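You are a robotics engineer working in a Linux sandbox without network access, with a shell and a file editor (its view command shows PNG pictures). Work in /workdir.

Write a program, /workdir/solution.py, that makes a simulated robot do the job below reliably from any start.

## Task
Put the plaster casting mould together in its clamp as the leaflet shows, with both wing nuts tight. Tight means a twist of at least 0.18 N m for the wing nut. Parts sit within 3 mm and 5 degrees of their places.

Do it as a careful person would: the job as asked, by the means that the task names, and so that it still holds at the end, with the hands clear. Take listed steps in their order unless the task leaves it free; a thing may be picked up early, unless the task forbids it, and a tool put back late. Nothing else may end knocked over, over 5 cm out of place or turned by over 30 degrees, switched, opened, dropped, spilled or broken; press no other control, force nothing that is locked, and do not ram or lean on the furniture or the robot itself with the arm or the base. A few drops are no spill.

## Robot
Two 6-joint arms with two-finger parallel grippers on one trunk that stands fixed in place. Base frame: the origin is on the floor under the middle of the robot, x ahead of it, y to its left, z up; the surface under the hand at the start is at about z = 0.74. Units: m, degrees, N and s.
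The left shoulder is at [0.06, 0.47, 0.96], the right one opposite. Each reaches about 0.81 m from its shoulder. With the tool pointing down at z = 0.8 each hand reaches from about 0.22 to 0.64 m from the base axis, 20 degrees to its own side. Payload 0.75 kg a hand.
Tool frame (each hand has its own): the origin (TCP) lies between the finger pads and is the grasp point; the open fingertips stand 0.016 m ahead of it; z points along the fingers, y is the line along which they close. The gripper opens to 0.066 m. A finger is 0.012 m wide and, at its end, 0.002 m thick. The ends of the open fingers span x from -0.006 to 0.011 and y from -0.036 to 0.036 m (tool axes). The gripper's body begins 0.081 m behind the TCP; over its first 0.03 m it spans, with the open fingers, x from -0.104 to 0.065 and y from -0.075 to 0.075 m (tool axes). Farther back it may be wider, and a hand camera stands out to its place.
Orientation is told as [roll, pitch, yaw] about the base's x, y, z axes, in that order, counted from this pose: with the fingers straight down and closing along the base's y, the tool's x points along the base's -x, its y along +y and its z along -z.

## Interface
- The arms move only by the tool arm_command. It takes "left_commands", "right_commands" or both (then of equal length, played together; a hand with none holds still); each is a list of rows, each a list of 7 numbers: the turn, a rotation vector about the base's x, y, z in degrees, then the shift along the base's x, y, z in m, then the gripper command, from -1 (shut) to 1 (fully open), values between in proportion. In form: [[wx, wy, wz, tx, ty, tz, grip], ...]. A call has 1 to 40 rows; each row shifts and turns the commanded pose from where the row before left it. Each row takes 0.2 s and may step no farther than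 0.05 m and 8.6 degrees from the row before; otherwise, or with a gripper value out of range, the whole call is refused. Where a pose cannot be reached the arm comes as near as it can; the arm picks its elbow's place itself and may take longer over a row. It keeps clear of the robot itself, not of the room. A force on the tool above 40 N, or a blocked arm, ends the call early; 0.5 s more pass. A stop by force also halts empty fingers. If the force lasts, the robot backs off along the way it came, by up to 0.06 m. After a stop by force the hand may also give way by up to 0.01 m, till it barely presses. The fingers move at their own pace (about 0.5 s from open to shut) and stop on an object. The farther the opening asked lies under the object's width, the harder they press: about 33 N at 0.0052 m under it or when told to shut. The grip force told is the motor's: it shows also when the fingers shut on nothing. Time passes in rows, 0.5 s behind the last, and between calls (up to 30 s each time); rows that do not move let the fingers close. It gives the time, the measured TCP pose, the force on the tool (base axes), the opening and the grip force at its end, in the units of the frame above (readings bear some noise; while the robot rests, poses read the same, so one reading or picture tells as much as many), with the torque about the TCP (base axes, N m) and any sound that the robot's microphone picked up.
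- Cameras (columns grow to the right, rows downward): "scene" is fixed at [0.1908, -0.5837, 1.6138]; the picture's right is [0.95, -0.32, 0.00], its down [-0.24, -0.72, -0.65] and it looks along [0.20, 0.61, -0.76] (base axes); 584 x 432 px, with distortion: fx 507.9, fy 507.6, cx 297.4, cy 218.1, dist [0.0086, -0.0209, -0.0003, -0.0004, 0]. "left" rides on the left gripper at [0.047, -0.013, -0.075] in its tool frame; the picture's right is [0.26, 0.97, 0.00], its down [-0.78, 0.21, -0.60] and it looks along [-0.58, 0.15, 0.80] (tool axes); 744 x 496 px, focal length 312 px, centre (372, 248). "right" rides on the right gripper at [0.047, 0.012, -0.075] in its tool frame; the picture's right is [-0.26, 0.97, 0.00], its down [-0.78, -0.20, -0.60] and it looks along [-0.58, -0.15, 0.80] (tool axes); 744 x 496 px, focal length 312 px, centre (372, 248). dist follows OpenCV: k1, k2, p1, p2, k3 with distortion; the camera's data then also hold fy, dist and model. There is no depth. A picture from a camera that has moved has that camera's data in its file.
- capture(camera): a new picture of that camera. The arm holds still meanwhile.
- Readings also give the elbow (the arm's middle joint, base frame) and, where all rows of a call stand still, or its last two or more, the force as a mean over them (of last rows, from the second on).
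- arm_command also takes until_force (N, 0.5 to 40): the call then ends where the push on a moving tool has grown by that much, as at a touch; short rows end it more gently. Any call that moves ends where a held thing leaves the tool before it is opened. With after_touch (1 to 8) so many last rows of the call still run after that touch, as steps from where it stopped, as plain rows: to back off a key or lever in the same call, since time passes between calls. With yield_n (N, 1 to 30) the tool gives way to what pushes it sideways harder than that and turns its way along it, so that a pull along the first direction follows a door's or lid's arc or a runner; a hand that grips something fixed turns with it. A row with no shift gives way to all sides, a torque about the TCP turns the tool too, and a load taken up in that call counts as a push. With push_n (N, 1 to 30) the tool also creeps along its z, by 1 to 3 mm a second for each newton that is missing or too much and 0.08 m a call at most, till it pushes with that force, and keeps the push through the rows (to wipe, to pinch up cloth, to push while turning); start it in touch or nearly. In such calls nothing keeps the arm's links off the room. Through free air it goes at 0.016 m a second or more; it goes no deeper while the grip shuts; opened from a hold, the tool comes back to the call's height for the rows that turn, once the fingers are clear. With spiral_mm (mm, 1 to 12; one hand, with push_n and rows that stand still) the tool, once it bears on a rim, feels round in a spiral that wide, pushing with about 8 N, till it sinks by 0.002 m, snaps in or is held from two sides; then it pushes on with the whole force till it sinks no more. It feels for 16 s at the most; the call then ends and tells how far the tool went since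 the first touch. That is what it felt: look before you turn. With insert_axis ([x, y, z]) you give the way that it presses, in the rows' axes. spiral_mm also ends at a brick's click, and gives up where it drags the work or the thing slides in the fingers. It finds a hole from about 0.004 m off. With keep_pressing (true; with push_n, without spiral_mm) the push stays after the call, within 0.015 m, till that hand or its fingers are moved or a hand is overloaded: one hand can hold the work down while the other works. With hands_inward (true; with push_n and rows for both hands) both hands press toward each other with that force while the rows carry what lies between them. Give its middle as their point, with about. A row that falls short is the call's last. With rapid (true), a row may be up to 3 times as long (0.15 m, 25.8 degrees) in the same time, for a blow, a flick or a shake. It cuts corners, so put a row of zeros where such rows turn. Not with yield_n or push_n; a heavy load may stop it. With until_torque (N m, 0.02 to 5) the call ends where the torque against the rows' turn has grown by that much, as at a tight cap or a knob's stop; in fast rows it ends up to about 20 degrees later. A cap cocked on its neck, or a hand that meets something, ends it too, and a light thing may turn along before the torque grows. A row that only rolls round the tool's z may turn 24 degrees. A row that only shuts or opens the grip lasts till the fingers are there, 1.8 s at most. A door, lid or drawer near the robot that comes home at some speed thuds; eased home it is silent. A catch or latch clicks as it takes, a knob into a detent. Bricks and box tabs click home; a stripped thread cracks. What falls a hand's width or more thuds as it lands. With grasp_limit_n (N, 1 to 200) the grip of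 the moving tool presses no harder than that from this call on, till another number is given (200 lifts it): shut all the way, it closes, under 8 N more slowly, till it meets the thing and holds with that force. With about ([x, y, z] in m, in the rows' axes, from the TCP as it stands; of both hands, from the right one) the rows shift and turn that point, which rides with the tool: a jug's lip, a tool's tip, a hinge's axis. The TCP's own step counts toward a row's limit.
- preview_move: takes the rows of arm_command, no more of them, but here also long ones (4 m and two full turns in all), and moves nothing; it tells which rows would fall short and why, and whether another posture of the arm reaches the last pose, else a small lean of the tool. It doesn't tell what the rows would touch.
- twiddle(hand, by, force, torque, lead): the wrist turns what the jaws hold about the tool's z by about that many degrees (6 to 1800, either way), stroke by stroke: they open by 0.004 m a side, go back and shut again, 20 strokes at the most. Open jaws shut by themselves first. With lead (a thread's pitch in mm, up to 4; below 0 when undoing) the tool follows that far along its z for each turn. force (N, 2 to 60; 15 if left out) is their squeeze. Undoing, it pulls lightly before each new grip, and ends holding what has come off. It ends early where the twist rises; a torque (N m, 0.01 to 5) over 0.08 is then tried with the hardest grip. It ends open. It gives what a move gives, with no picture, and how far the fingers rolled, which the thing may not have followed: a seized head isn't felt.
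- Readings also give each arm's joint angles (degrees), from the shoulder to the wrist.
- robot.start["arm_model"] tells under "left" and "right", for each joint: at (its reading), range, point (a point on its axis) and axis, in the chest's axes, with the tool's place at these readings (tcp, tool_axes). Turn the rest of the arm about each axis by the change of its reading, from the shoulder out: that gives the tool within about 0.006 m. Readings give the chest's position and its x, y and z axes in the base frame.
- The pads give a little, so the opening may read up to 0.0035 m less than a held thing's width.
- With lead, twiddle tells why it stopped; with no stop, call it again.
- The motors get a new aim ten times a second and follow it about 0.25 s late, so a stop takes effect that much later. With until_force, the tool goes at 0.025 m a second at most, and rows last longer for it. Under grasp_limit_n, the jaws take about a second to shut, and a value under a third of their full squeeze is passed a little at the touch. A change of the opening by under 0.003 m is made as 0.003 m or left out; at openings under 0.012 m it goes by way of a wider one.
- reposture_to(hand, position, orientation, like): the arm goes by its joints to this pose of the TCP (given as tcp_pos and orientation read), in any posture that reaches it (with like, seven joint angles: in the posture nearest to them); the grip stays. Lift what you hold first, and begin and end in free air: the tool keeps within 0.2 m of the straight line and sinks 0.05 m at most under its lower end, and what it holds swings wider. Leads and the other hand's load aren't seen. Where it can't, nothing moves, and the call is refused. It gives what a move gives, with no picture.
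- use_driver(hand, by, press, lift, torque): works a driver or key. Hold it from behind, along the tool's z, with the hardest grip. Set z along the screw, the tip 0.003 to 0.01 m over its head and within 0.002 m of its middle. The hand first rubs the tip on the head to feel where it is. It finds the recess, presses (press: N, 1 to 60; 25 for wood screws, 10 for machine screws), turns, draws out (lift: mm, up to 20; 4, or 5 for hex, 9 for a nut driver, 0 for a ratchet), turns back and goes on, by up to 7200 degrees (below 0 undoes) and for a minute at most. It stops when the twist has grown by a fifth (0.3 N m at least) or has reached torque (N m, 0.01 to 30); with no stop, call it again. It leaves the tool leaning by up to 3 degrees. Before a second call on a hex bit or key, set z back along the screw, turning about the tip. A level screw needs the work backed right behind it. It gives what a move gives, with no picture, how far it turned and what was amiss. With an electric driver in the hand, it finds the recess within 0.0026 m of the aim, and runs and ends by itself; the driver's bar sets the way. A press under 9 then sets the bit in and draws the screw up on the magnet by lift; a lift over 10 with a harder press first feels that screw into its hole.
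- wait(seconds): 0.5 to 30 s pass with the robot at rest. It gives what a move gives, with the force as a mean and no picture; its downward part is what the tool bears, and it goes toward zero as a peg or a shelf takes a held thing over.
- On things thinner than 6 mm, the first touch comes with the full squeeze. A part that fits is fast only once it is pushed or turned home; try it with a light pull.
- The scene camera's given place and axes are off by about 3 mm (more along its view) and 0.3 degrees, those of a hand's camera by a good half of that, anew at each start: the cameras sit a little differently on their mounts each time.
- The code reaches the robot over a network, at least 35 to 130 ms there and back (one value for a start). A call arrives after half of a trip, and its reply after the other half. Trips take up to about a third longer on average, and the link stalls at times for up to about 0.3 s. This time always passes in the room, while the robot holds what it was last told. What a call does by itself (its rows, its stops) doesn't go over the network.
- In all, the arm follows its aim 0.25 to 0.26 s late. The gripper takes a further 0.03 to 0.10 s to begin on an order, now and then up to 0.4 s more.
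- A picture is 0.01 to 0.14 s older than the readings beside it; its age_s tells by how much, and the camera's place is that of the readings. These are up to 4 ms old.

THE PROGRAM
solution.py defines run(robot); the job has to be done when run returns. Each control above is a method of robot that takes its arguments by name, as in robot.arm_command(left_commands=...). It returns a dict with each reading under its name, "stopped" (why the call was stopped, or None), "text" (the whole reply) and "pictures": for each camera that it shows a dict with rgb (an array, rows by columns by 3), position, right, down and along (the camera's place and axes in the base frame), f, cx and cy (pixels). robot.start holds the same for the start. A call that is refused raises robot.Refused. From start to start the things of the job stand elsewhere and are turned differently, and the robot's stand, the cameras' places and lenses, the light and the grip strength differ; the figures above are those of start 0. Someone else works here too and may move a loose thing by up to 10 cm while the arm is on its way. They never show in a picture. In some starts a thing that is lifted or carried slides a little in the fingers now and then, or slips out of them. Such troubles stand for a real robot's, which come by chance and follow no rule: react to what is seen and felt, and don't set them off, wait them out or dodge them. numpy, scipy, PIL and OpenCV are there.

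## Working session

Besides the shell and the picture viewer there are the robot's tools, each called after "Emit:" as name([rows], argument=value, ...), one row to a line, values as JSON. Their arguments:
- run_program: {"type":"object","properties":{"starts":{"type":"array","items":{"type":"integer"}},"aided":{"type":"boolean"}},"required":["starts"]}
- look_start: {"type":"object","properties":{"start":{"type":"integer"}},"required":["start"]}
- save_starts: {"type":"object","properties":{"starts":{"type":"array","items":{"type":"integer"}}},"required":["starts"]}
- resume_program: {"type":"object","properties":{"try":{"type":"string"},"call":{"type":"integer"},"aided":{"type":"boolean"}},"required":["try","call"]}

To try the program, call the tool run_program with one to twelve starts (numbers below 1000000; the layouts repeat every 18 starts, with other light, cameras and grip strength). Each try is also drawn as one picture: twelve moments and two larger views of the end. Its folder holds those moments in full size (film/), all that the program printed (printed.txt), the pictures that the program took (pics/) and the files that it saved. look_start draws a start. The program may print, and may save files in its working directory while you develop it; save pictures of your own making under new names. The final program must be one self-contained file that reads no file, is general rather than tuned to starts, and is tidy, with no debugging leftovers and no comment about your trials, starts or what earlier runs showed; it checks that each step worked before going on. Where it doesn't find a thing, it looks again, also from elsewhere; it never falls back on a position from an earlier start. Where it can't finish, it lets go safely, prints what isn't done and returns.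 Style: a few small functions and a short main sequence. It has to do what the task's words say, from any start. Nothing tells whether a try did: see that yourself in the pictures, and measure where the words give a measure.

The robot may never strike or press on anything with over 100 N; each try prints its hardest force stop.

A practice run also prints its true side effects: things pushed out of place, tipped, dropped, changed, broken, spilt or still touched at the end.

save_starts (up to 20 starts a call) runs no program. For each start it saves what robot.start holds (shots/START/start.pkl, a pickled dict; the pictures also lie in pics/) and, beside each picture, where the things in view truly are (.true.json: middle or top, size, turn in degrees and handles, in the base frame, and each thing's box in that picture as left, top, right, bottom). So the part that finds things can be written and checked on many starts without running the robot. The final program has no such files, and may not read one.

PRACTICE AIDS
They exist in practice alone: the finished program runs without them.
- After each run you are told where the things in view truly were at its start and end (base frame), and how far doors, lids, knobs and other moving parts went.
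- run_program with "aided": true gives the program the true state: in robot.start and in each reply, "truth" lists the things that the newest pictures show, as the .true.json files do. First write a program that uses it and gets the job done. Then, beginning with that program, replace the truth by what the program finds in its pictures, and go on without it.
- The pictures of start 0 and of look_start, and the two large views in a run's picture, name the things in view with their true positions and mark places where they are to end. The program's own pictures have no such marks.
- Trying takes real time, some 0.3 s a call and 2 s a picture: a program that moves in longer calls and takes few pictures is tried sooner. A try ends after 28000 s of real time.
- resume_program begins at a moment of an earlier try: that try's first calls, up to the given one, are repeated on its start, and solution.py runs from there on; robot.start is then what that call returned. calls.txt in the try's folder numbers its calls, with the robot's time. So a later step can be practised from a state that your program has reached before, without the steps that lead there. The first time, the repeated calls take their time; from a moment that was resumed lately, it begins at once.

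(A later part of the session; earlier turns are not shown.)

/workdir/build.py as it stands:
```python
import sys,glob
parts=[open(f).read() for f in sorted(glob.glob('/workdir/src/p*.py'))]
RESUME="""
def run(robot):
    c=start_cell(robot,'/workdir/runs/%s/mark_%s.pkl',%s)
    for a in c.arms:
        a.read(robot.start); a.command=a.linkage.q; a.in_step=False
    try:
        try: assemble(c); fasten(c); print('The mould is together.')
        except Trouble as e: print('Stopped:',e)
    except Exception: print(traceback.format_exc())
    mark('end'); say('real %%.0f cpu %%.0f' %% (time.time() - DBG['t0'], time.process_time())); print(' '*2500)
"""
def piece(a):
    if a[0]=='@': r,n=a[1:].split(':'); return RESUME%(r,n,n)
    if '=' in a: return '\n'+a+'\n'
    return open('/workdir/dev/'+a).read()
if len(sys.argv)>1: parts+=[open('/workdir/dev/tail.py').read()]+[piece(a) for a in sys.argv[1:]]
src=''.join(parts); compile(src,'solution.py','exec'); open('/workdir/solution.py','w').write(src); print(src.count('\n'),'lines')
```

```bash
cd /workdir; cat src/p8_main.py src/p7_nuts.py
```

```text
# ---------------------------------------------------------------- the job

def withdraw(cell):
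    """Put down whatever is held and take both hands out of the way."""
    for action in (set_down, Cell.park):
        try:
            action(cell)
        except Trouble as trouble:
            print(f"While withdrawing, {trouble}.")


def run(robot):
    cell = Cell(robot)
    try:
        cell.survey()
        fetch_early(cell)
        for _ in range(4):
            assemble(cell)
            if fasten(cell):
                break
        else:
            raise Trouble("the wing nuts do not get tight")
        print("The mould is together and both wing nuts are tight.")
    except Trouble as trouble:
        missing = [step.name for step in undone(cell)]
        print(f"Stopped: {trouble}. Not done: {', '.join(missing + ['tightening'])}.")
    withdraw(cell)


# ---------------------------------------------------------------- the wing nuts

PITCH, SINK = 1.25, 4
PASSING, SPINNING, TIGHTENING = 52, 22, 19
PIVOT = np.array([[0, 0, TIP[2]]])
LAST_ROLL, BACKLASH, LONG_STROKE, SHORT_STROKE = 165, 38, 155, 52
SNUG, TIGHT = 0.3, 0.68


class Spanner:
    """Turns a wing nut by pushing on its wings with both fingertips, which works with a tilted hand too."""

    def __init__(self, cell, nut):
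        self.cell, self.nut, self.stays, self.resisted = cell, nut, False, 0
        for self.tilt, self.arm in product(range(4, 50, 3), cell.arms):
            if np.isfinite(strain(self.arm, self.pose(), self.pose(raised=True))):
                return
        raise Trouble(f"the {nut.seat.name} is out of reach")

    def pose(self, roll=0, raised=False):
        point = self.nut.pose()[:3, 3] + [0, 0, 6 + self.tilt / 12 + raised * (20 + 0.4 * self.tilt)]
        return (shift(*point) @ turn("z", bearing(point - SHOULDER[self.arm.hand])) @ turn("y", -self.tilt) @ DOWN
                @ turn("z", roll) @ shift(*-PIVOT[0]))

    def roll(self):
        return SIGNS[self.arm.hand][5] * self.arm.linkage.q[5]

    def roll_to(self, roll, pace=1, **options):
        goal = np.r_[self.arm.command[:5], SIGNS[self.arm.hand][5] * roll]
        self.arm.send(self.arm.rows(goal, pace), **options)

    def torque(self):
        return -self.arm.tool.pose()[:3, 2] @ self.arm.reply[self.arm.hand + "_torque"]

    def stopped_by(self, cause):
        return cause in (self.arm.reply["stopped"] or "")

    def to_go(self):
        """How far the nut has to turn till it meets the bar; beyond that, it clamps the mould."""
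        return 360 * THREAD / PITCH - self.nut.turned

    def look(self):
        """See where the nut is; it may have turned by any angle."""
        view, nut = self.cell.look(self.arm), self.nut
        if nut.score is not None and nut.score < 0.7:
            measure_from([view], nut, [nut.local() @ turn("z", a) for a in range(0, 180, 15)], PLAY["nut"])
            if nut.score < 0.2:
                raise Trouble(f"the {nut.seat.name} is not to be seen on its rod")

    def approach(self):
        self.cell.park(but=self.arm)
        self.arm.opening = PASSING
        self.cell.travel(self.arm, self.pose(raised=True))
        self.look()

    def engage(self, opening):
        """Set the fingertips between the wings; gives the roll at which they will meet them."""
        wings = bearing(inv(self.pose())[:3, :3] @ self.nut.pose()[:3, 1])
        first = (wings + LAST_ROLL) % 180 - LAST_ROLL
        self.roll_to(first)
        self.arm.settle(self.pose(first), PIVOT, 1.3)
        self.arm.grip(opening)
        return first + BACKLASH

    def release(self, met):
        """Rise clear of the wings and look; gives how far the nut has turned."""
        nut, pushed = self.nut, max(0, self.roll() - met)
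        before = bearing(nut.local()[:, 0])
        nut.put(nut.seat.pose @ shift(z=-PITCH * (nut.turned + pushed) / 360) @ turn("z", before - pushed),
                PLAY["nut"], self.cell.clamp)
        self.arm.opening = PASSING
        self.arm.slide(self.pose(self.roll() - 8, raised=True))
        self.arm.synchronise()
        self.look()
        turned = (before - bearing(nut.local()[:, 0]) - pushed / 2 + 90) % 180 - 90 + pushed / 2
        nut.turned += turned
        return turned

    def run_down(self, spare):
        """Spin the nut down till it has only spare left to go, or till it won't go on in the last half turn."""
        self.approach()
        stalled = 0
        for _ in range(45):
            left = self.to_go() - spare
            if left < (210 if stalled > 3 else 25):
                return
            met = self.engage(SPINNING)
            roll = min(LAST_ROLL, met + min(LONG_STROKE, left + 25 * stalled))
            self.roll_to(roll, 1 if roll - met < self.to_go() else 0.25, until_torque=SNUG)
            snug = self.stopped_by("torque")
            stalled = stalled + 1 + 3 * snug if abs(self.release(met)) < 15 or snug else 0
        if self.to_go() > 400:
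            raise Trouble(f"the {self.nut.seat.name} does not run down its thread")

    def tighten(self):
        """Make one short stroke in small steps, and note how the nut stands up to it. A tilted hand feels less."""
        self.approach()
        met = self.engage(TIGHTENING)
        self.arm.slide(shift(z=-SINK) @ self.arm.tool.pose())
        for roll in np.arange(met, met + SHORT_STROKE + 1, 4):
            self.roll_to(roll)
            resists = self.torque() > TIGHT - self.tilt / 100
            if resists or self.stopped_by("force"):
                break
        self.stays = self.release(met) < 15
        self.resisted = (self.resisted + 1) * (resists and self.stays)

    def holds(self):
        """A tilted hand may slip off the wings short of the full twist; then the nut must be well beyond the bar.

        A nut that resists early, on a bar that the other one tips, has to do so several times.
        """
        return self.stays and self.to_go() < 50 * self.resisted - 40


def fasten(cell):
    """Run both nuts down and tighten them by turns; gives whether both hold.

    The nut that is harder to reach goes home first, while the other is just near enough to keep the bar from tipping.
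    A much tilted hand may knock it half a turn back unseen, so it then goes on till the nut is felt to bear.
    """
    near, far = sorted((Spanner(cell, seated(cell, step)) for step in STEPS[-2:]), key=lambda spanner: spanner.tilt)
    try:
        for spanner, spare in ((near, 110), (far, -60 - 180 * (far.tilt > 14)), (near, 0)):
            spanner.run_down(spare)
        for spanner in [near, far] * 7:
            spanner.tighten()
            if near.holds() and far.holds() and near.resisted + far.resisted:
                return True
    except Trouble as trouble:
        print(f"Trying again, since {trouble}.")
        confirm(cell, spanner.nut)
    return False
```

```bash
cd /workdir; cat src/p6_handle.py src/p6z_tipped.py
```

```text
# ---------------------------------------------------------------- picking and placing

COLLAR_Z = FOOT_FLOOR + SIDE_HEIGHT - RECESS
BAR_Z = BOARD_TOP + COLLAR_Z + COLLAR_HEIGHT
THREAD = 7.5
THREAD_Z = BAR_Z + BAR_HEIGHT + THREAD
Step = namedtuple("Step", "name kind pose rim outward wall leans", defaults=(0, 0, (0,)))
STEPS = [
    Step("foot", "foot", shift(z=BOARD_TOP), RECESS),
    Step("back side", "side", shift(z=FOOT_FLOOR) @ turn("z", -90), RECESS, 5, leans=range(0, 16, 3)),
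    Step("left side", "side", shift(z=FOOT_FLOOR), RECESS, 5, SIDE_HEIGHT),
    Step("right side", "side", shift(z=FOOT_FLOOR) @ turn("z", 180), RECESS, 5, SIDE_HEIGHT),
    Step("front side", "side", shift(z=FOOT_FLOOR) @ turn("z", 90), RECESS, 6, SIDE_HEIGHT),
    Step("collar", "collar", shift(z=COLLAR_Z), RECESS),
    Step("bar", "bar", shift(z=BAR_Z), ROD_TOP - BAR_Z),
    Step("left wing nut", "nut", shift(0, ROD_Y, THREAD_Z), ROD_TOP - THREAD_Z),
    Step("right wing nut", "nut", shift(0, -ROD_Y, THREAD_Z), ROD_TOP - THREAD_Z),
]
MOULD = Shape(square(56, 56, BOARD_TOP, BAR_Z, PLASTER), box(-25, 25, -103, 103, BAR_Z, BAR_Z + BAR_HEIGHT), step=5)
FINGERTIPS = TIP + [[0, 10, 0], [0, -10, 0]]


def seats(cell, step):
    """The poses in which a part may go into its place. The sides and the collar go by the foot."""
    base = cell.foot if step.kind in ("side", "collar") else cell.clamp
    heel = shift(*SHAPES[step.kind].sole[0])
    return [Target(step.pose @ turn("z", yaw) @ heel @ turn("x", lean) @ inv(heel), lean / 2, step, base)
            for yaw in range(0, 360, 15 if step.kind == "nut" else SYMMETRY[step.kind]) for lean in step.leans]


def seated(cell, step):
    """The part that is in a step's place, if any."""
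    return next((thing for thing in cell.parts if thing.seat is step), None)


def undone(cell):
    return [step for step in STEPS if not seated(cell, step)]


def spots_for(cell, thing):
    """Free spots on the table, rated for the next step that needs such a part."""
    return free_spots(cell, thing, seats(cell, next(step for step in undone(cell) if step.kind == thing.kind)))


def offsets(thing, pose):
    """How far the corners of a part's sole lie from where they would be at a pose."""
    return carry(thing.pose(), thing.shape.sole) - carry(pose, thing.shape.sole)


def check_hold(cell, arm, watched=False, poses=()):
    """See how the part lies in the hand, with the other hand's camera too if it watches; it may have slid or turned."""
    thing = arm.load
    fingertips = inv(thing.local()) @ shift(*TIP)
    thing.drift(SLIP / 2, fingertips)
    views = [cell.look(eye) for eye in [arm] + [cell.other(arm)] * watched]
    tool, obstacles = arm.tool.pose(), cell.obstacles() + TABLE_AND_TRUNK
    up = tool[2, :3]
    moves = [np.r_[-way * up, 0, 0, 0] for way in (0, -5, 5, 10)] + [
        np.r_[0, 0, 0, angle * axis] for angle in (-7, 7) for axis in (up, np.eye(3)[1])]
    for _ in range(3):
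        rivals = [shift(*TIP) @ twist(move) @ shift(*-TIP) @ thing.local() for move in moves] + list(poses)
        rivals = [T for T in rivals if all(clearance(thing.shape, tool @ T, *obstacle) > -4 for obstacle in obstacles)]
        if not measure_from(views, thing, rivals, 2 * SLIP, fingertips):
            break


def close_in(cell, arm, thing, tool):
    """Bring the open fingers round a part, to a pose in its frame; gives whether they got there."""
    thing.origin = thing.pose()
    cell.park(but=arm)
    cell.travel(arm, arm.within_reach(thing.origin @ tool @ shift(z=-BACK_OFF)))
    for back, tolerance in ((22, 2.5), (0, 1.5)):
        cell.look(arm)
        if thing.lost or norm(offsets(thing, thing.origin), axis=1).max() > 15:
            raise Trouble(f"the {thing.kind} is not where it was")
        if not arm.settle(arm.within_reach(thing.pose() @ tool @ shift(z=-back)), FINGERTIPS, tolerance):
            return False
    return True


def back_off(arm):
    arm.slide(arm.within_reach(arm.tool.pose() @ shift(z=-BACK_OFF)))


def pick(cell, move):
    """Take a part and lift it; if it isn't held as it should be, let it go again where it stood."""
    arm, thing, grasp = move.arm, move.thing, move.grasp
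    arm.opening = grasp.opening
    if close_in(cell, arm, thing, grasp.pose):
        arm.grip(0)
    if not arm.opening and abs(arm.width - grasp.width) <= 7 and arm.width > 0.8:
        down = arm.tool.pose()
        arm.load = thing.put(inv(down) @ thing.pose(), loose(2, 2), arm.tool)
        arm.slide(arm.within_reach(shift(z=25) @ down))
        check_hold(cell, arm, poses=[] if grasp.firm else [inv(grasp.skewed(share)) for share in (0.5, 0)])
        if thing.score > 0.35 and norm(carry(thing.local() @ grasp.pose, TIP) - TIP) < 10:
            return
        arm.slide(down)
        arm.load = None
        thing.lay(thing.origin, 4, 4)
    arm.grip(grasp.opening)
    back_off(arm)
    cell.look(arm)
    raise Trouble(f"the fingers did not get a good hold of the {thing.kind}")


def pass_neighbours(cell, arm, target):
    """Lower the held side past the tops of its neighbours, from well outside its place."""
    thing = arm.load
    for _ in range(3):
        check_hold(cell, arm, watched=True)
        high, low = (arm.within_reach(T @ inv(thing.local())) for T in (target.entrance(), target.above()))
        arm.settle(high, carry(thing.local(), thing.shape.sole), 4)
        hovering = arm.command
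        arm.slide(low)
        if offsets(thing, target.above())[:, 2].mean() < 20:
            return
        arm.send(arm.rows(hovering, 0.3))
    raise Trouble("the side catches on its neighbour")


def insert(cell, arm, target):
    """Bring the held part down into its place, unless it has turned in the hand so that this is out of reach.

    A side is drawn in against the foot's boss, which centres it. The bar and the nuts may feel for the rods.
    """
    thing, rim, outward = arm.load, target.rim, target.outward
    entered = rim - 2.5

    def tool(height, outward=0):
        return target.pose(height, outward) @ inv(thing.local())

    def height():
        check_hold(cell, arm, watched=bool(target.step))
        return offsets(thing, target.pose())[:, 2].mean()

    def aside():
        return norm(offsets(thing, target.pose())[:, :2].mean(0)) > 3 + outward / 2

    for attempt in range(5):
        for lift, tolerance in ((9, 2.5), (5, 1.1 if target.step and not outward else 2)):
            height()
            if target.step and not arm.reaches(tool(rim + lift, outward)):
                return False
            arm.settle(tool(rim + lift, outward), carry(thing.local(), thing.shape.sole), tolerance)
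        hovering = arm.command
        arm.slide(tool(rim + 2, outward), tool(rim + 1, -outward / 2), tool(rim - 5, -outward / 2))
        if not target.step:
            return True
        now = height()
        if now > max(1.5, rim - 6):
            circle = [turn("z", a) @ [2.5, 0, -2 - a / 60, 0] for a in range(0, 361, 45)]
            arm.slide(tool(now + 2), *[shift(*v[:3]) @ tool(now, -outward / 4) for v in circle], tool(now - 8))
            now = height()
        if now > entered and attempt and thing.kind in ("bar", "nut") and not aside():
            arm.send(arm.rows(arm.command, 1) * 2, push_n=5, spiral_mm=4, insert_axis=[0, 0, -1])
            now = height()
        if 2.5 < now < entered and not aside():
            arm.slide(tool(-5))
            now = height()
        if abs(now) < min(entered, 4.5) and not aside():
            return True
        arm.send(arm.rows(hovering, 0.3))
        arm.slide(shift(z=8) @ arm.tool.pose())
        arm.synchronise()
    raise Trouble(f"the {thing.kind} does not go into its place")


def take_as_seated(thing, target):
    thing.put(target.local if thing.kind == "nut" else target.step.pose, PLAY[thing.kind], target.base)
    thing.seat, thing.lost, thing.fell, thing.turned = target.step, False, False, 0


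def confirm(cell, thing, views=()):
    """Look from new viewpoints till it is clear that a part is in its seat. Close by, it counts as loose; else as lost."""
    seat, nut = thing.anchor, thing.kind == "nut"
    nearby = [shift(z=z) @ seat @ turn("z", yaw) for z in (0, 3, 6) for yaw in range(0, 1 + 165 * nut, 15)]
    corners = thing.shape.sole * (not nut)
    further = ([cell.look_at(arm, thing.middle(), 230, roll, 10)] for roll, arm in product((0, 70), cell.arms))
    for views in chain([views], further):
        views = [view for view in views if view and agreement(view, thing) is not None]
        if not views:
            continue
        if min(agreement(view, thing) for view in views) >= 0.7:
            return
        measure_from(views, thing, nearby, loose(2.5, 3))
        moved = norm(carry(thing.local(), corners) - carry(seat, corners), axis=1).max() > 3.5 + 2.5 * nut
        if moved and thing.score >= TRUSTED and min(agreement(view, thing) or 0 for view in views) > 0.4:
            thing.put(thing.pose(), loose(1, 1)).seat = None
            return
        thing.put(seat, PLAY[thing.kind], thing.parent)
        if not moved and thing.score >= TRUSTED:
            return
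    thing.lose()


def check_seat(cell, arm, thing):
    """See with both cameras that a part has stayed in its seat and has knocked no side out."""
    def unseen(part):
        return max((score for score in (agreement(view, part) for view in views) if score is not None), default=1) < 0.3

    views = [cell.look(eye) for eye in (arm, cell.other(arm))]
    doubtful = [part for part in cell.parts if part.seat and part is not thing and part.kind == thing.kind == "side" and unseen(part)]
    confirm(cell, thing, views)
    for part in doubtful:
        confirm(cell, part)


def recover(cell, things):
    """Find those of the parts that are lost. One that fell right above the next free place may have dropped into it."""
    for thing in things:
        if thing.fell and thing.kind == undone(cell)[0].kind:
            target = seats(cell, undone(cell)[0])[0]
            if thing.anchor is None or norm(offsets(thing, target.pose())[:, :2].mean(0)) < 50:
                take_as_seated(thing, target)
                confirm(cell, thing)
    cell.find(things)


def place(cell, arm, target):
    """Put the held part down at a target, draw back and see where it is."""
    thing, step = arm.load, target.step
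    entrance, above, down = (T @ inv(thing.local()) for T in (target.entrance(), target.above(), target.pose()))
    cell.travel(arm, arm.within_reach(entrance))
    if step:
        cell.watch(arm, thing, target.pose(), [entrance, above, down, down @ shift(z=-BACK_OFF)])
    if target.wall:
        pass_neighbours(cell, arm, target)
    if not insert(cell, arm, target):
        return
    arm.load = None
    arm.grip(target.opening(arm.width))
    if step:
        take_as_seated(thing, target)
        back_off(arm)
        check_seat(cell, arm, thing)
    else:
        thing.lay(upright(thing.pose()), 2, 2).regrasps += 1
        back_off(arm)
        cell.look(arm)


def target_for_load(cell, arm, targets):
    """The best target for the way that a part really lies in the hand, if any."""
    for cell.margin in (4, 2, 0, -3):
        target = best_target(cell, arm, arm.load, inv(arm.load.local()), arm.width, targets)[1]
        if target:
            return target
    return None


def set_down(cell):
    """Put whatever is held on a free spot of the table, or else back where it came from."""
    for arm in cell.arms:
        if arm.load:
            place(cell, arm, target_for_load(cell, arm, spots_for(cell, arm.load)) or Target(arm.load.origin, 0))


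def carry_out(cell, move):
    """Pick a part and put it at one of the move's targets, or else on the table."""
    try:
        pick(cell, move)
        for _ in range(4):
            target = move.arm.load and target_for_load(cell, move.arm, move.targets)
            if target:
                place(cell, move.arm, target)
        if move.arm.load:
            raise Trouble(f"the {move.thing.kind} has turned too far in the hand")
    except Trouble as trouble:
        print(f"Trying again, since {trouble}.")
        discourage(move)
        with suppress(Trouble):
            set_down(cell)
    recover(cell, [thing for thing in cell.parts if thing is move.thing or thing.fell and thing.anchor is not None])


def hemmed_in(cell, thing):
    """Whether the finished mould would make a part much harder to take."""
    cell.margin = 5
    now, cell.reserved = access(cell, thing), [(MOULD, cell.clamp.pose())]
    later, cell.reserved = access(cell, thing), []
    return later > now + 2 * REGRASP


def fetch_early(cell):
    """Bring out the parts that the finished mould would hem in."""
    for thing, _ in product(cell.parts[1:], range(3)):
        if not thing.lost and hemmed_in(cell, thing):
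            move = best_move(cell, thing, spots_for(cell, thing))
            if move.cost < DEAD_END:
                carry_out(cell, move)


def next_move(cell, step, things):
    """The best move for a step, if any. Parts that have given trouble go first, while there is most room."""
    standing = [thing for thing in things if not tipped(thing.pose())]
    choices = ([thing for thing in standing if thing.failures], standing)
    return next(filter(None, (plan(cell, choice, seats(cell, step)) for choice in choices if choice)), None)


def assemble(cell):
    """Work through the leaflet, always at the first step that isn't done; but first stand up what has fallen."""
    tries = Counter()
    while undone(cell):
        step = undone(cell)[0]
        tries[step.name] += 1
        if tries[step.name] > 20:
            raise Trouble(f"the {step.name} could not be put in place")
        parts = [thing for thing in cell.parts if thing.kind == step.kind and not thing.seat]
        if all(thing.lost for thing in parts):
            recover(cell, parts)
            if seated(cell, step):
                continue
        found = [thing for thing in parts if not thing.lost]
        if not found:
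            raise Trouble(f"the {step.kind} was not found")
        if tries[step.name] < 10 and any(rescue(cell, t) for t in cell.parts if not t.lost and tipped(t.pose())):
            continue
        move = next_move(cell, step, found)
        if move:
            carry_out(cell, move)
        elif not any(rescue(cell, thing) for thing in found):
            tries[step.name] += 6
            for thing in found:
                thing.lose()


# ---------------------------------------------------------------- parts that have fallen awkwardly

PRESS, HOVER, HANDY, PROPPED = 11, 4, 5, 70
Stroke = namedtuple("Stroke", "cost arm path opening", defaults=(np.inf, None, None, None))


def stroke(cell, thing, T, options):
    """Of several strokes at a part that lies at T, the cheapest that an arm has the reach and the room for."""
    def allowed(a, k):
        arm, (_, _, path, opening) = cell.arms[a], options[k]
        return (all(clearance(fingers(opening), path[0] @ shift(z=-back), thing.shape, T) > 1 for back in (0, 22))
                and all(fits(cell, arm, thing, tool, opening) for tool in path))

    paths = np.array([option.path for option in options])
    table = np.array([take_costs(arm, paths, np.eye(4)).mean(1) + [option.cost for option in options] for arm in cell.arms])
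    for a, k in cheapest(table, allowed):
        return options[k]._replace(cost=table[a, k], arm=cell.arms[a])
    return Stroke()


def raising(cell, side, T):
    """How to set one open fingertip on a lying side, close to its sole, with the other one lower and beyond it."""
    on_back = T[2, 1] < 0
    edge = shift(y=44.8 if on_back else 15.6)
    standing = T @ edge @ turn("x", 90 if on_back else -95) @ inv(edge)
    if abs(T[2, 1]) < 0.98 or any(clearance(side.shape, standing, *body) < 10 for body in cell.obstacles(but=[side])):
        return Stroke()
    x, y, z = carry(T, np.array([0, 22.8 if on_back else 44.8, 5]))
    options = []
    for slope, lean, flip in product((19, 26), range(-40, 41, 10), (1, -1)):
        opening = min(WIDEST, round((19 if on_back else 23) / np.sin(np.radians(slope))))
        tool = (shift(x, y, z + HOVER + 4 * abs(np.sin(np.radians(lean)))) @ turn("z", bearing(T[:3, 2])) @ turn("y", -slope)
                @ turn("x", lean) @ turn("z", 90 * flip) @ DOWN @ shift(y=flip * (opening / 2 + 1)) @ shift(*-TIP))
        options.append(Stroke((slope - 19) / 2 + (lean / 20) ** 2, None, [tool, tool @ shift(z=-30)], opening))
    return stroke(cell, side, T, options)


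def roll_up(cell, side, best):
    """Stand up a side, which is too big to grasp when it lies: a fingertip presses on it and, as it shuts, rolls it over its edge."""
    arm, tool = best.arm, inv(side.pose()) @ best.path[0]
    arm.opening = best.opening
    if close_in(cell, arm, side, tool):
        hovering, T = arm.command, side.pose() @ tool
        ahead = -unit(side.pose()[:3, 2] * [1, 1, 0])
        arm.press(shift(z=-HOVER) @ T, ahead * max(0, 20 * abs(T[2, 1]) - 6) - [0, 0, PRESS])
        arm.grip(0)
        arm.send(arm.rows(hovering, 0.15))
    arm.follow([arm.aim(arm.within_reach(arm.tool.pose() @ shift(z=-back))) for back in (15, 30, 50, 70)], 0.2)


def resting(thing, T):
    """How a part at T would rest on the bare table, with nothing to prop it up."""
    rest = max([np.eye(4)] + FALLEN.get(thing.kind, []), key=lambda rest: rest[2, :3] @ T[2, :3])
    level = upright(T @ inv(rest)) @ rest
    return shift(*(carry(T, thing.shape.centre) - carry(level, thing.shape.centre))[:2]) @ level


def pushes(thing, under):
    """Where fingertips may set out, where they meet a part's flank, and how it moves as they push on; in the frame under it."""
    T = thing.pose()
    half, propping = carry(inv(under) @ T, thing.shape.points).max(0), T @ inv(resting(thing, T)) @ under
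    for face, share, skew in product(range(4), (-0.7, -0.35, 0, 0.35, 0.7), (-20, 0, 20)):
        contact = turn("z", 90 * face) @ shift(half[face % 2] + 4, share * half[1 - face % 2])
        contact[2, 3] = 8 + max(0, (propping @ contact)[2, 3])
        point, push = contact[:3, 3], -(contact @ turn("z", skew))[:3, 0]
        spin = np.degrees(np.cross(point, push)[2]) / (0.5 * half[:2] @ half[:2])
        yield (contact @ shift(18))[:3, 3], point, twist(10 * np.r_[push, 0, 0, spin])


def drags(thing, under):
    """The same for fingertips that press on the middle of a fallen side, whose flanks may be out of reach."""
    height = 200 - cast([(thing.shape, thing.pose())], under[:3, 3] + [0, 0, 200], np.array([[0, 0, -1.0]]))[0][0]
    for heading in range(0, 360, 20) if thing.kind == "side" and tipped(thing.pose()) else ():
        yield np.array([0, 0, height + 10]), np.array([0, 0, height - 12]), shift(*10 * turn("z", heading)[:3, 0])


def ways(cell, thing, manner):
    """Ways of fingertips that move a part along the table into free room, each with the pose in which it leaves the part."""
    T, obstacles = thing.pose(), cell.obstacles(but=[thing])
    under = shift(*thing.middle()[:2]) @ turn("z", bearing(resting(thing, T)[:3, 2 if tipped(T) else 0]))
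    rooms = [min(12, clearance(thing.shape, T, *obstacle) - 1) for obstacle in obstacles]
    for start, point, step in manner(thing, under):
        way, at = [np.r_[carry(under, start), 0], np.r_[carry(under, point), 0]], under
        for k in range(1, 13):
            at = at @ step
            way.append(np.r_[carry(at, point), k * bearing(step[:, 0])])
            end = at @ inv(under) @ T
            if at[0, 3] < min(310, under[0, 3]) or any(clearance(thing.shape, end, *b) < r for b, r in zip(obstacles, rooms)):
                break
            if k % 2:
                yield np.array(way), resting(thing, end)


def sweeping(cell, thing, way):
    """The stroke that takes the shut fingertips along a way, given as rows of a point and a turn."""
    heading = bearing(way[0, :3] - SHOULDER[cell.nearest_arm(way[0, :3]).hand])
    return stroke(cell, thing, thing.pose(), [Stroke((tilt / 30) ** 2, None, [
        shift(x, y, z) @ turn("z", heading) @ turn("y", -tilt) @ turn("z", roll + turned) @ DOWN @ shift(*-TIP)
        for x, y, z, turned in way], 0) for tilt in range(0, 56, 11) for roll in (0, -90, 90, 180)])


def toppling(cell, side):
    """The push that lays a side on its two ridges if it is balanced on one mitre."""
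    T = side.pose()
    if not 0.6 < T[2, 1] < 0.8:
        return Stroke()
    top, outward = carry(T, np.array([np.sign(T[2, 0]) * 25, 44.8, 35])), unit(T[:3, 1] * [1, 1, 0])
    return sweeping(cell, side, np.array([np.r_[top + outward * way, 0] for way in (18, 0, -15, -30)]))


def shoving(cell, thing, now):
    """The push after which a part is clearly easier to raise or to take than now, if any."""
    def hardship(T):
        if any(clearance(thing.shape, T, *obstacle) < -2 for obstacle in cell.obstacles(but=[thing])):
            return PROPPED
        astray = 30 + norm(spots - carry(T, thing.shape.centre)[:2], axis=1).min(initial=300) / 10
        return min(astray, raising(cell, thing, T).cost) if thing.kind == "side" and tipped(T) else astray

    spots = np.array([spot.local[:2, 3] for spot in spots_for(cell, thing)]).reshape(-1, 2)
    now = min(now, hardship(resting(thing, thing.pose())))
    rated = [(hardship(end) + len(way) / 8 + extra, way)
             for manner, extra in ((pushes, 0), (drags, 2)) for way, end in ways(cell, thing, manner)]
    strokes = (sweeping(cell, thing, way) for cost, way in sorted(rated, key=lambda option: option[0]) if cost < now - 1)
    return next((s for s in strokes if s.arm), Stroke())


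def shove(cell, thing, best):
    arm, path = best.arm, inv(thing.pose()) @ best.path
    arm.opening = 0
    if close_in(cell, arm, thing, path[0]):
        path = thing.pose() @ path
        arm.follow([arm.aim(T) for T in path], 0.15)
        thing.put(shift(*(path[-1] - path[1])[:2, 3] * 0.8) @ thing.pose(), FIRM)
        arm.slide(path[-2])
    back_off(arm)


def rescue(cell, thing):
    """Make a part that can't be taken to its place as it lies easier to take; gives whether there was a way."""
    cell.margin = 3
    if thing.kind == "nut" and tipped(thing.pose()) and raise_nut(cell, thing):
        return True
    rolling = pushing = Stroke()
    if thing.kind == "side" and tipped(thing.pose()):
        rolling, pushing = raising(cell, thing, thing.pose()), toppling(cell, thing)
    if rolling.cost > HANDY and not pushing.arm:
        pushing = shoving(cell, thing, rolling.cost)
    if not (pushing.arm or rolling.arm):
        return False
    try:
        shove(cell, thing, pushing) if pushing.arm else roll_up(cell, thing, rolling)
    except Trouble as trouble:
        print(f"Trying again, since {trouble}.")
    thing.lose()
    cell.find([thing])
    return True


def raise_nut(cell, nut):
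    """Take a nut by its wing tips and turn it upright, or lay it where that can be done; gives whether there was a way."""
    spots = spots_for(cell, nut)
    targets = [Target(spot.local @ shift(z=9.6 * abs(np.sin(np.radians(lean)))) @ turn("y", lean), spot.cost / 4 + abs(lean) / 10)
               for spot in spots for lean in range(-30, 31, 15)]
    poses = np.array([spot.local @ turn("z", flip) @ FALLEN["nut"][0] for spot in spots for flip in (0, 180)])
    turning = [g for g in grasps("lying nut") if g.firm and g.pose[2, 2] < -0.2]
    table = np.array([[take_costs(arm, poses, g.pose) + g.cost for g in turning] for arm in cell.arms])
    targets += [Target(poses[p], 15 + table[a, g, p]) for a, g, p in cheapest(
        table, lambda a, g, p: fits(cell, cell.arms[a], nut, poses[p] @ turning[g].pose, WIDEST), SHORTLIST)]
    move = best_move(cell, nut, targets)
    if move.arm:
        carry_out(cell, move)
    return bool(move.arm)
```

```bash
cd /workdir; cp -r src old/src_074; python build.py; python -m pyflakes solution.py 2>&1 | head; grep -n "open(\|pickle\|truth" solution.py | head; head -60 solution.py
```

```text
1935 lines
python3.13: No module named pyflakes
"""Put the casting mould together in its clamp and tighten both wing nuts.

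Models of the parts are fitted to the edges in the pictures. The same fit calibrates the arms,
so every pick and every placing is steered by what the hand's camera has just seen.
Lengths are in mm and angles in degrees; heights count from the table top.
"""
from collections import Counter, namedtuple
from contextlib import suppress
from functools import lru_cache
from itertools import chain, islice, product

import cv2
import numpy as np
from numpy.linalg import inv, norm
from scipy.spatial.transform import Rotation

TABLE_HEIGHT = 740
TABLE, PLASTER, PINE, TEAK, STEEL, SHADE, BLACK, ROOM = range(8)


class Trouble(Exception):
    """A step that could not be done."""


# ---------------------------------------------------------------- poses

def unit(v):
    return v / np.maximum(norm(v, axis=-1, keepdims=True), 1e-12)


def shift(x=0.0, y=0.0, z=0.0):
    T = np.eye(4)
    T[:3, 3] = x, y, z
    return T


def twist(v):
    """The pose for a shift and a rotation vector."""
    T = shift(*v[:3])
    T[:3, :3] = cv2.Rodrigues(np.radians(v[3:]))[0]
    return T


def untwist(T):
    return np.r_[T[:3, 3], Rotation.from_matrix(T[:3, :3]).as_rotvec(degrees=True)]


def turn(axis, angle):
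    return twist(np.eye(6)[3 + "xyz".index(axis)] * angle)


def bearing(v):
    return np.degrees(np.arctan2(v[1], v[0]))


def carry(T, points):
    return points @ T[:3, :3].T + T[:3, 3]


def upright(T):
```

Emit:
run_program(starts=[306,307,308,309,310,311,312,313,314,315,316,317])

```text
start 306: the program ran to its end; ended at 1296 s after 786 calls; force stops 0; side effects: none; picture: runs/075_start306/film.png
truly, at the start (base frame, m): mould foot middle [0.335, 0.266, 0.754], turned 130.0 degrees; mould side middle [0.44, -0.287, 0.775], turned 176.0 degrees; mould side middle [0.316, -0.048, 0.775], turned -31.0 degrees; mould side middle [0.613, 0.074, 0.775], turned 25.0 degrees; mould side middle [0.619, -0.157, 0.775], turned -78.0 degrees; pouring collar middle [0.369, 0.451, 0.751], turned 80.0 degrees; clamp bar middle [0.518, 0.3, 0.746], turned 78.0 degrees; wing nut middle [0.555, -0.334, 0.75], turned -33.0 degrees; wing nut middle [0.357, -0.148, 0.75], turned 101.0 degrees
truly, at the end (base frame, m): mould foot middle [0.486, 0.001, 0.772], turned 0.0 degrees; mould side middle [0.486, 0.03, 0.807], turned -180.0 degrees; mould side middle [0.456, 0.0, 0.807], turned -90.0 degrees; mould side middle [0.486, -0.03, 0.807], turned 0.0 degrees; pouring collar middle [0.487, -0.001, 0.847], turned -90.0 degrees; clamp bar middle [0.484, -0.001, 0.864], turned 90.0 degrees; wing nut middle [0.485, 0.085, 0.88], turned -14.0 degrees; wing nut middle [0.485, -0.085, 0.88], turned 116.0 degrees
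The mould is together and both wing nuts are tight.

start 307: the program ran to its end; ended at 1417 s after 825 calls; force stops 0; side effects: none; picture: runs/075_start307/film.png
truly, at the start (base frame, m): mould foot middle [0.481, 0.252, 0.754], turned 154.0 degrees; mould side middle [0.579, -0.137, 0.775], turned -86.0 degrees; mould side middle [0.432, -0.034, 0.775], turned 154.0 degrees; mould side middle [0.567, -0.354, 0.775], turned 164.0 degrees; mould side middle [0.323, -0.118, 0.775], turned -125.0 degrees; pouring collar middle [0.476, 0.444, 0.751], turned 51.0 degrees; clamp bar middle [0.661, 0.426, 0.746], turned 56.0 degrees; wing nut middle [0.597, -0.271, 0.75], turned 16.0 degrees; wing nut middle [0.445, 0.037, 0.75], turned 45.0 degrees
truly, at the end (base frame, m): mould foot middle [0.586, 0.05, 0.772], turned 90.0 degrees; mould side middle [0.556, 0.05, 0.807], turned -91.0 degrees; mould side middle [0.617, 0.049, 0.807], turned 90.0 degrees; mould side middle [0.586, 0.019, 0.807], turned -1.0 degrees; mould side middle [0.586, 0.08, 0.807], turned 179.0 degrees; pouring collar middle [0.587, 0.049, 0.847], turned -91.0 degrees; clamp bar middle [0.586, 0.051, 0.864], turned -90.0 degrees; wing nut middle [0.585, -0.035, 0.88], turned -119.0 degrees; wing nut middle [0.585, 0.135, 0.88], turned 51.0 degrees
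The mould is together and both wing nuts are tight.

start 308: the program ran to its end; ended at 1265 s after 746 calls; force stops 0; side effects: none; picture: runs/075_start308/film.png
truly, at the start (base frame, m): mould foot middle [0.427, 0.229, 0.754], turned -1.0 degrees; mould side middle [0.544, -0.203, 0.775], turned 157.0 degrees; mould side middle [0.464, -0.331, 0.775], turned 127.0 degrees; mould side middle [0.635, 0.075, 0.775], turned -61.0 degrees; mould side middle [0.626, -0.325, 0.775], turned -74.0 degrees; pouring collar middle [0.468, 0.42, 0.751], turned -178.0 degrees; clamp bar middle [0.72, 0.291, 0.746], turned -12.0 degrees; wing nut middle [0.433, -0.213, 0.75], turned -40.0 degrees; wing nut middle [0.298, -0.268, 0.75], turned -61.0 degrees
truly, at the end (base frame, m): mould foot middle [0.486, -0.001, 0.772], turned -90.0 degrees; mould side middle [0.486, 0.03, 0.807], turned -180.0 degrees; mould side middle [0.456, -0.001, 0.807], turned -90.0 degrees; mould side middle [0.486, -0.031, 0.807], turned 0.0 degrees; pouring collar middle [0.485, 0.0, 0.847], turned 0.0 degrees; clamp bar middle [0.485, -0.001, 0.864], turned -90.0 degrees; wing nut middle [0.485, 0.085, 0.88], turned 29.0 degrees; wing nut middle [0.485, -0.085, 0.88], turned -48.0 degrees
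The mould is together and both wing nuts are tight.

start 309: the program ran to its end; ended at 1365 s after 774 calls; force stops 0; side effects: none; picture: runs/075_start309/film.png
truly, at the start (base frame, m): mould foot middle [0.502, 0.153, 0.754], turned -168.0 degrees; mould side middle [0.383, -0.014, 0.775], turned -22.0 degrees; mould side middle [0.393, -0.311, 0.775], turned 148.0 degrees; mould side middle [0.682, -0.22, 0.775], turned 38.0 degrees; mould side middle [0.5, -0.306, 0.775], turned -57.0 degrees; pouring collar middle [0.547, 0.311, 0.751], turned -114.0 degrees; clamp bar middle [0.67, 0.225, 0.746], turned 88.0 degrees; wing nut middle [0.709, -0.348, 0.75], turned 34.0 degrees; wing nut middle [0.609, -0.486, 0.75], turned -32.0 degrees
truly, at the end (base frame, m): mould foot middle [0.535, -0.05, 0.772], turned 180.0 degrees; mould side middle [0.536, -0.081, 0.807], turned 0.0 degrees; mould side middle [0.506, -0.05, 0.807], turned -91.0 degrees; mould side middle [0.536, -0.019, 0.807], turned 179.0 degrees; pouring collar middle [0.535, -0.05, 0.847], turned 179.0 degrees; clamp bar middle [0.534, -0.051, 0.864], turned -90.0 degrees; wing nut middle [0.535, -0.135, 0.88], turned 62.0 degrees; wing nut middle [0.535, 0.035, 0.88], turned -44.0 degrees
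Trying again, since the foot is not where it was.
Trying again, since the foot is not where it was.
Trying again, since the nut has slipped out of the hand.
The mould is together and both wing nuts are tight.

start 310: the program ran to its end; ended at 1340 s after 770 calls; force stops 0; side effects: none; picture: runs/075_start310/film.png
truly, at the start (base frame, m): mould foot middle [0.351, 0.371, 0.754], turned -149.0 degrees; mould side middle [0.571, -0.103, 0.775], turned 55.0 degrees; mould side middle [0.397, 0.222, 0.775], turned -6.0 degrees; mould side middle [0.486, 0.025, 0.775], turned 168.0 degrees; mould side middle [0.385, -0.091, 0.775], turned 62.0 degrees; pouring collar middle [0.39, 0.63, 0.751], turned -61.0 degrees; clamp bar middle [0.683, 0.358, 0.746], turned 83.0 degrees; wing nut middle [0.692, 0.111, 0.75], turned 162.0 degrees; wing nut middle [0.405, 0.107, 0.75], turned 135.0 degrees
truly, at the end (base frame, m): mould foot middle [0.535, 0.25, 0.772], turned 180.0 degrees; mould side middle [0.505, 0.251, 0.807], turned -90.0 degrees; mould side middle [0.536, 0.281, 0.807], turned 180.0 degrees; mould side middle [0.535, 0.22, 0.807], turned 0.0 degrees; pouring collar middle [0.536, 0.25, 0.847], turned 180.0 degrees; clamp bar middle [0.536, 0.249, 0.864], turned 90.0 degrees; wing nut middle [0.535, 0.165, 0.88], turned -57.0 degrees; wing nut middle [0.535, 0.335, 0.88], turned -135.0 degrees
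Trying again, since the side has slipped out of the hand.
The mould is together and both wing nuts are tight.

start 311: the program ran to its end; ended at 1137 s after 686 calls; force stops 0; side effects: none; picture: runs/075_start311/film.png
truly, at the start (base frame, m): mould foot middle [0.373, 0.192, 0.754], turned 62.0 degrees; mould side middle [0.619, -0.093, 0.775], turned 75.0 degrees; mould side middle [0.476, -0.407, 0.775], turned -112.0 degrees; mould side middle [0.321, -0.018, 0.775], turned -132.0 degrees; mould side middle [0.559, -0.326, 0.775], turned 90.0 degrees; pouring collar middle [0.334, 0.444, 0.751], turned 114.0 degrees; clamp bar middle [0.58, 0.334, 0.746], turned -43.0 degrees; wing nut middle [0.372, -0.216, 0.75], turned -89.0 degrees; wing nut middle [0.45, -0.195, 0.75], turned 96.0 degrees
truly, at the end (base frame, m): mould foot middle [0.486, 0.0, 0.772], turned 0.0 degrees; mould side middle [0.455, 0.001, 0.807], turned -90.0 degrees; mould side middle [0.486, 0.031, 0.807], turned 180.0 degrees; mould side middle [0.486, -0.03, 0.807], turned 0.0 degrees; pouring collar middle [0.486, 0.0, 0.847], turned -90.0 degrees; clamp bar middle [0.485, -0.001, 0.864], turned -90.0 degrees; wing nut middle [0.485, -0.085, 0.88], turned -79.0 degrees; wing nut middle [0.485, 0.085, 0.88], turned -177.0 degrees
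Trying again, since the foot is not where it was.
Trying again, since the foot is not where it was.
The mould is together and both wing nuts are tight.

start 312: the program ran to its end; ended at 1447 s after 834 calls; force stops 1, the hardest at 40 N; side effects: none; picture: runs/075_start312/film.png
truly, at the start (base frame, m): mould foot middle [0.337, 0.238, 0.754], turned 84.0 degrees; mould side middle [0.517, -0.194, 0.775], turned 62.0 degrees; mould side middle [0.576, -0.31, 0.775], turned 154.0 degrees; mould side middle [0.667, -0.062, 0.775], turned -100.0 degrees; mould side middle [0.334, -0.27, 0.775], turned -12.0 degrees; pouring collar middle [0.443, 0.43, 0.751], turned 149.0 degrees; clamp bar middle [0.659, 0.129, 0.746], turned 91.0 degrees; wing nut middle [0.396, -0.153, 0.75], turned -3.0 degrees; wing nut middle [0.316, -0.056, 0.75], turned -174.0 degrees
truly, at the end (base frame, m): mould foot middle [0.485, 0.001, 0.772], turned 0.0 degrees; mould side middle [0.516, 0.001, 0.807], turned 90.0 degrees; mould side middle [0.486, -0.03, 0.807], turned 0.0 degrees; mould side middle [0.455, 0.0, 0.807], turned -90.0 degrees; mould side middle [0.485, 0.031, 0.807], turned -180.0 degrees; pouring collar middle [0.486, 0.0, 0.847], turned 0.0 degrees; clamp bar middle [0.486, 0.001, 0.864], turned 90.0 degrees; wing nut middle [0.485, -0.085, 0.88], turned -85.0 degrees; wing nut middle [0.485, 0.085, 0.88], turned 163.0 degrees
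Trying again, since the bar has turned too far in the hand.
The mould is together and both wing nuts are tight.

start 313: the program ran to its end; ended at 1454 s after 867 calls; force stops 0; side effects: none; picture: runs/075_start313/film.png
truly, at the start (base frame, m): mould foot middle [0.38, 0.238, 0.754], turned -66.0 degrees; mould side middle [0.527, -0.052, 0.775], turned -26.0 degrees; mould side middle [0.435, -0.245, 0.775], turned -134.0 degrees; mould side middle [0.541, -0.302, 0.775], turned -113.0 degrees; mould side middle [0.523, -0.153, 0.775], turned 109.0 degrees; pouring collar middle [0.527, 0.418, 0.751], turned -25.0 degrees; clamp bar middle [0.726, 0.434, 0.746], turned 58.0 degrees; wing nut middle [0.314, -0.046, 0.75], turned -65.0 degrees; wing nut middle [0.465, 0.099, 0.75], turned 22.0 degrees
truly, at the end (base frame, m): mould foot middle [0.586, 0.101, 0.772], turned -180.0 degrees; mould side middle [0.586, 0.07, 0.807], turned 0.0 degrees; mould side middle [0.556, 0.101, 0.807], turned -90.0 degrees; mould side middle [0.586, 0.131, 0.807], turned -180.0 degrees; pouring collar middle [0.587, 0.101, 0.847], turned 90.0 degrees; clamp bar middle [0.586, 0.099, 0.864], turned -90.0 degrees; wing nut middle [0.585, 0.185, 0.88], turned 38.0 degrees; wing nut middle [0.585, 0.015, 0.88], turned -37.0 degrees
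The mould is together and both wing nuts are tight.

start 314: the program ran to its end; ended at 1448 s after 798 calls; force stops 0; side effects: none; picture: runs/075_start314/film.png
truly, at the start (base frame, m): mould foot middle [0.36, -0.131, 0.754], turned 132.0 degrees; mould side middle [0.608, -0.469, 0.775], turned -87.0 degrees; mould side middle [0.486, -0.381, 0.775], turned -140.0 degrees; mould side middle [0.679, -0.237, 0.775], turned 89.0 degrees; mould side middle [0.317, -0.313, 0.775], turned 154.0 degrees; pouring collar middle [0.445, 0.29, 0.751], turned -69.0 degrees; clamp bar middle [0.664, 0.297, 0.746], turned -163.0 degrees; wing nut middle [0.372, -0.409, 0.75], turned 32.0 degrees; wing nut middle [0.492, -0.27, 0.75], turned -156.0 degrees
truly, at the end (base frame, m): mould foot middle [0.536, -0.049, 0.772], turned -90.0 degrees; mould side middle [0.536, -0.019, 0.807], turned -179.0 degrees; mould side middle [0.566, -0.049, 0.807], turned 90.0 degrees; mould side middle [0.506, -0.05, 0.807], turned -89.0 degrees; mould side middle [0.536, -0.08, 0.807], turned 1.0 degrees; pouring collar middle [0.536, -0.05, 0.847], turned 1.0 degrees; clamp bar middle [0.535, -0.049, 0.864], turned -90.0 degrees; wing nut middle [0.535, -0.135, 0.88], turned 138.0 degrees; wing nut middle [0.535, 0.035, 0.88], turned 75.0 degrees
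Trying again, since the foot has slipped out of the hand.
The mould is together and both wing nuts are tight.

start 315: the program ran to its end; ended at 1184 s after 716 calls; force stops 0; side effects: none; picture: runs/075_start315/film.png
truly, at the start (base frame, m): mould foot middle [0.341, 0.043, 0.754], turned 2.0 degrees; mould side middle [0.352, -0.139, 0.775], turned 28.0 degrees; mould side middle [0.419, -0.396, 0.775], turned 16.0 degrees; mould side middle [0.395, -0.333, 0.775], turned 0.0 degrees; mould side middle [0.583, -0.178, 0.775], turned 83.0 degrees; pouring collar middle [0.368, 0.212, 0.751], turned -16.0 degrees; clamp bar middle [0.627, 0.239, 0.746], turned 48.0 degrees; wing nut middle [0.592, -0.347, 0.75], turned -160.0 degrees; wing nut middle [0.589, -0.409, 0.75], turned -126.0 degrees
truly, at the end (base frame, m): mould foot middle [0.485, -0.099, 0.772], turned 0.0 degrees; mould side middle [0.485, -0.068, 0.807], turned 180.0 degrees; mould side middle [0.485, -0.129, 0.807], turned 0.0 degrees; mould side middle [0.455, -0.099, 0.807], turned -90.0 degrees; mould side middle [0.515, -0.099, 0.807], turned 90.0 degrees; pouring collar middle [0.486, -0.098, 0.847], turned 0.0 degrees; clamp bar middle [0.485, -0.1, 0.864], turned -90.0 degrees; wing nut middle [0.485, -0.185, 0.88], turned -107.0 degrees; wing nut middle [0.485, -0.015, 0.88], turned -114.0 degrees
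Trying again, since the collar is not where it was.
The mould is together and both wing nuts are tight.

start 316: the program ran to its end; ended at 1295 s after 750 calls; force stops 0; side effects: none; picture: runs/075_start316/film.png
truly, at the start (base frame, m): mould foot middle [0.395, 0.312, 0.754], turned 6.0 degrees; mould side middle [0.518, -0.118, 0.775], turned 153.0 degrees; mould side middle [0.319, -0.031, 0.775], turned -29.0 degrees; mould side middle [0.625, 0.009, 0.775], turned 161.0 degrees; mould side middle [0.547, -0.284, 0.775], turned 32.0 degrees; pouring collar middle [0.409, 0.492, 0.751], turned 150.0 degrees; clamp bar middle [0.619, 0.442, 0.746], turned 97.0 degrees; wing nut middle [0.473, -0.222, 0.75], turned 94.0 degrees; wing nut middle [0.59, 0.094, 0.75], turned 59.0 degrees
truly, at the end (base frame, m): mould foot middle [0.486, 0.099, 0.772], turned 0.0 degrees; mould side middle [0.486, 0.129, 0.807], turned -180.0 degrees; mould side middle [0.456, 0.099, 0.807], turned -90.0 degrees; mould side middle [0.486, 0.069, 0.807], turned 0.0 degrees; pouring collar middle [0.486, 0.099, 0.847], turned 0.0 degrees; clamp bar middle [0.485, 0.101, 0.864], turned 89.0 degrees; wing nut middle [0.485, 0.015, 0.88], turned 89.0 degrees; wing nut middle [0.485, 0.185, 0.88], turned -1.0 degrees
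Trying again, since the bar is not where it was.
Trying again, since the bar is not where it was.
The mould is together and both wing nuts are tight.

start 317: the program ran to its end; ended at 1337 s after 757 calls; force stops 0; side effects: none; picture: runs/075_start317/film.png
truly, at the start (base frame, m): mould foot middle [0.326, 0.183, 0.754], turned -106.0 degrees; mould side middle [0.631, 0.004, 0.775], turned -96.0 degrees; mould side middle [0.583, -0.142, 0.775], turned -143.0 degrees; mould side middle [0.445, -0.204, 0.775], turned -74.0 degrees; mould side middle [0.594, -0.379, 0.775], turned 8.0 degrees; pouring collar middle [0.439, 0.437, 0.751], turned -12.0 degrees; clamp bar middle [0.608, 0.222, 0.746], turned -82.0 degrees; wing nut middle [0.467, -0.328, 0.75], turned 1.0 degrees; wing nut middle [0.38, -0.196, 0.75], turned 70.0 degrees
truly, at the end (base frame, m): mould foot middle [0.486, -0.001, 0.772], turned -180.0 degrees; mould side middle [0.455, -0.001, 0.807], turned -90.0 degrees; mould side middle [0.485, 0.03, 0.807], turned -180.0 degrees; mould side middle [0.486, -0.031, 0.807], turned 0.0 degrees; pouring collar middle [0.485, -0.001, 0.847], turned -180.0 degrees; clamp bar middle [0.485, -0.001, 0.864], turned -91.0 degrees; wing nut middle [0.485, 0.085, 0.88], turned 18.0 degrees; wing nut middle [0.485, -0.085, 0.88], turned 77.0 degrees
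The mould is together and both wing nuts are tight.
```

```bash
cd /workdir; mkdir -p old/tidy; cp solution.py old/tidy/solution_075.py; ls runs/075_start306 runs/075_start306/film; head -c 1500 runs/075_start306/calls.txt; echo; tail -n 40 runs/075_start306/calls.txt | cut -c1-260
```

```text
runs/075_start306:
calls.txt
film
film.png
pics
printed.txt
solution.py

runs/075_start306/film:
00_0s.png
01_47s.png
02_84s.png
03_134s.png
04_207s.png
05_294s.png
06_464s.png
07_643s.png
08_846s.png
09_991s.png
10_1159s.png
11_1296s.png
1 0.8 s reposture_to
2 3.6 s arm_command
3 4.4 s reposture_to
4 7.4 s arm_command
5 7.5 s capture
6 26.6 s reposture_to
7 30.2 s arm_command
8 30.2 s capture
9 34.6 s reposture_to
10 36.8 s arm_command
11 36.9 s capture
12 40.4 s reposture_to
13 44.2 s arm_command
14 44.3 s capture
15 47.2 s reposture_to
16 50.6 s arm_command
17 51.4 s reposture_to
18 55.0 s arm_command
19 55.1 s capture
20 58.7 s reposture_to
21 60.9 s arm_command
22 61.0 s capture
23 65.7 s reposture_to
24 69.5 s arm_command
25 69.6 s capture
26 72.1 s reposture_to
27 75.7 s arm_command
28 75.8 s capture
29 80.4 s reposture_to
30 83.9 s arm_command
31 83.9 s capture
32 89.1 s reposture_to
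33 92.5 s arm_command
34 93.3 s reposture_to
35 96.9 s arm_command
36 97.9 s arm_command
37 98.0 s capture
38 99.6 s arm_command
39 100.4 s arm_command
40 100.5 s capture
41 102.0 s arm_command
42 103.6 s arm_command
43 105.0 s arm_command
44 105.0 s capture
45 115.4 s arm_command
46 116.2 s arm_command
47 119.3 s arm_command
48 120.3 s reposture_to
49 125.7 s arm_command
50 125.7 s capture
51 126.3 s capture
52 129.8 s arm_command
53 129.9 s capture
54 130.4 s capture
55 134.2 s arm_command
56 135.0 s arm_command
57 135.7 s arm_command
58 136.6 s arm_command
59 137.4 s arm_command
60 138.2 s arm_command
61 139.0 s arm_command
62 140.1 s arm_command
63 140.2 s capture
64 140.8 s capture
65 146.5 s arm_command
66 146.6 s capture
67 147.0 s capture
68 149.7 s arm_command
69 151.5 s arm_command
70 151.6 s capture
71 152.2 s c
747 1238.5 s arm_command
748 1239.8 s arm_command
749 1239.9 s capture
750 1245.2 s arm_command
751 1246.0 s reposture_to
752 1250.4 s arm_command
753 1251.9 s arm_command
754 1251.9 s capture
755 1254.3 s arm_command
756 1255.5 s arm_command
757 1256.2 s arm_command
758 1257.0 s arm_command
759 1257.8 s arm_command
760 1259.0 s arm_command
761 1259.8 s arm_command
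762 1260.7 s arm_command
763 1261.5 s arm_command
764 1262.8 s arm_command
765 1263.6 s arm_command
766 1264.9 s arm_command
767 1266.2 s arm_command
768 1266.3 s capture
769 1271.7 s arm_command
770 1272.5 s reposture_to
771 1276.7 s arm_command
772 1278.1 s arm_command
773 1278.2 s capture
774 1280.2 s arm_command
775 1281.4 s arm_command
776 1282.2 s arm_command
777 1283.4 s arm_command
778 1284.1 s arm_command
779 1285.1 s arm_command
780 1286.4 s arm_command
781 1287.2 s arm_command
782 1288.0 s arm_command
783 1288.8 s arm_command
784 1290.1 s arm_command
785 1290.2 s capture
786 1295.5 s arm_command
```

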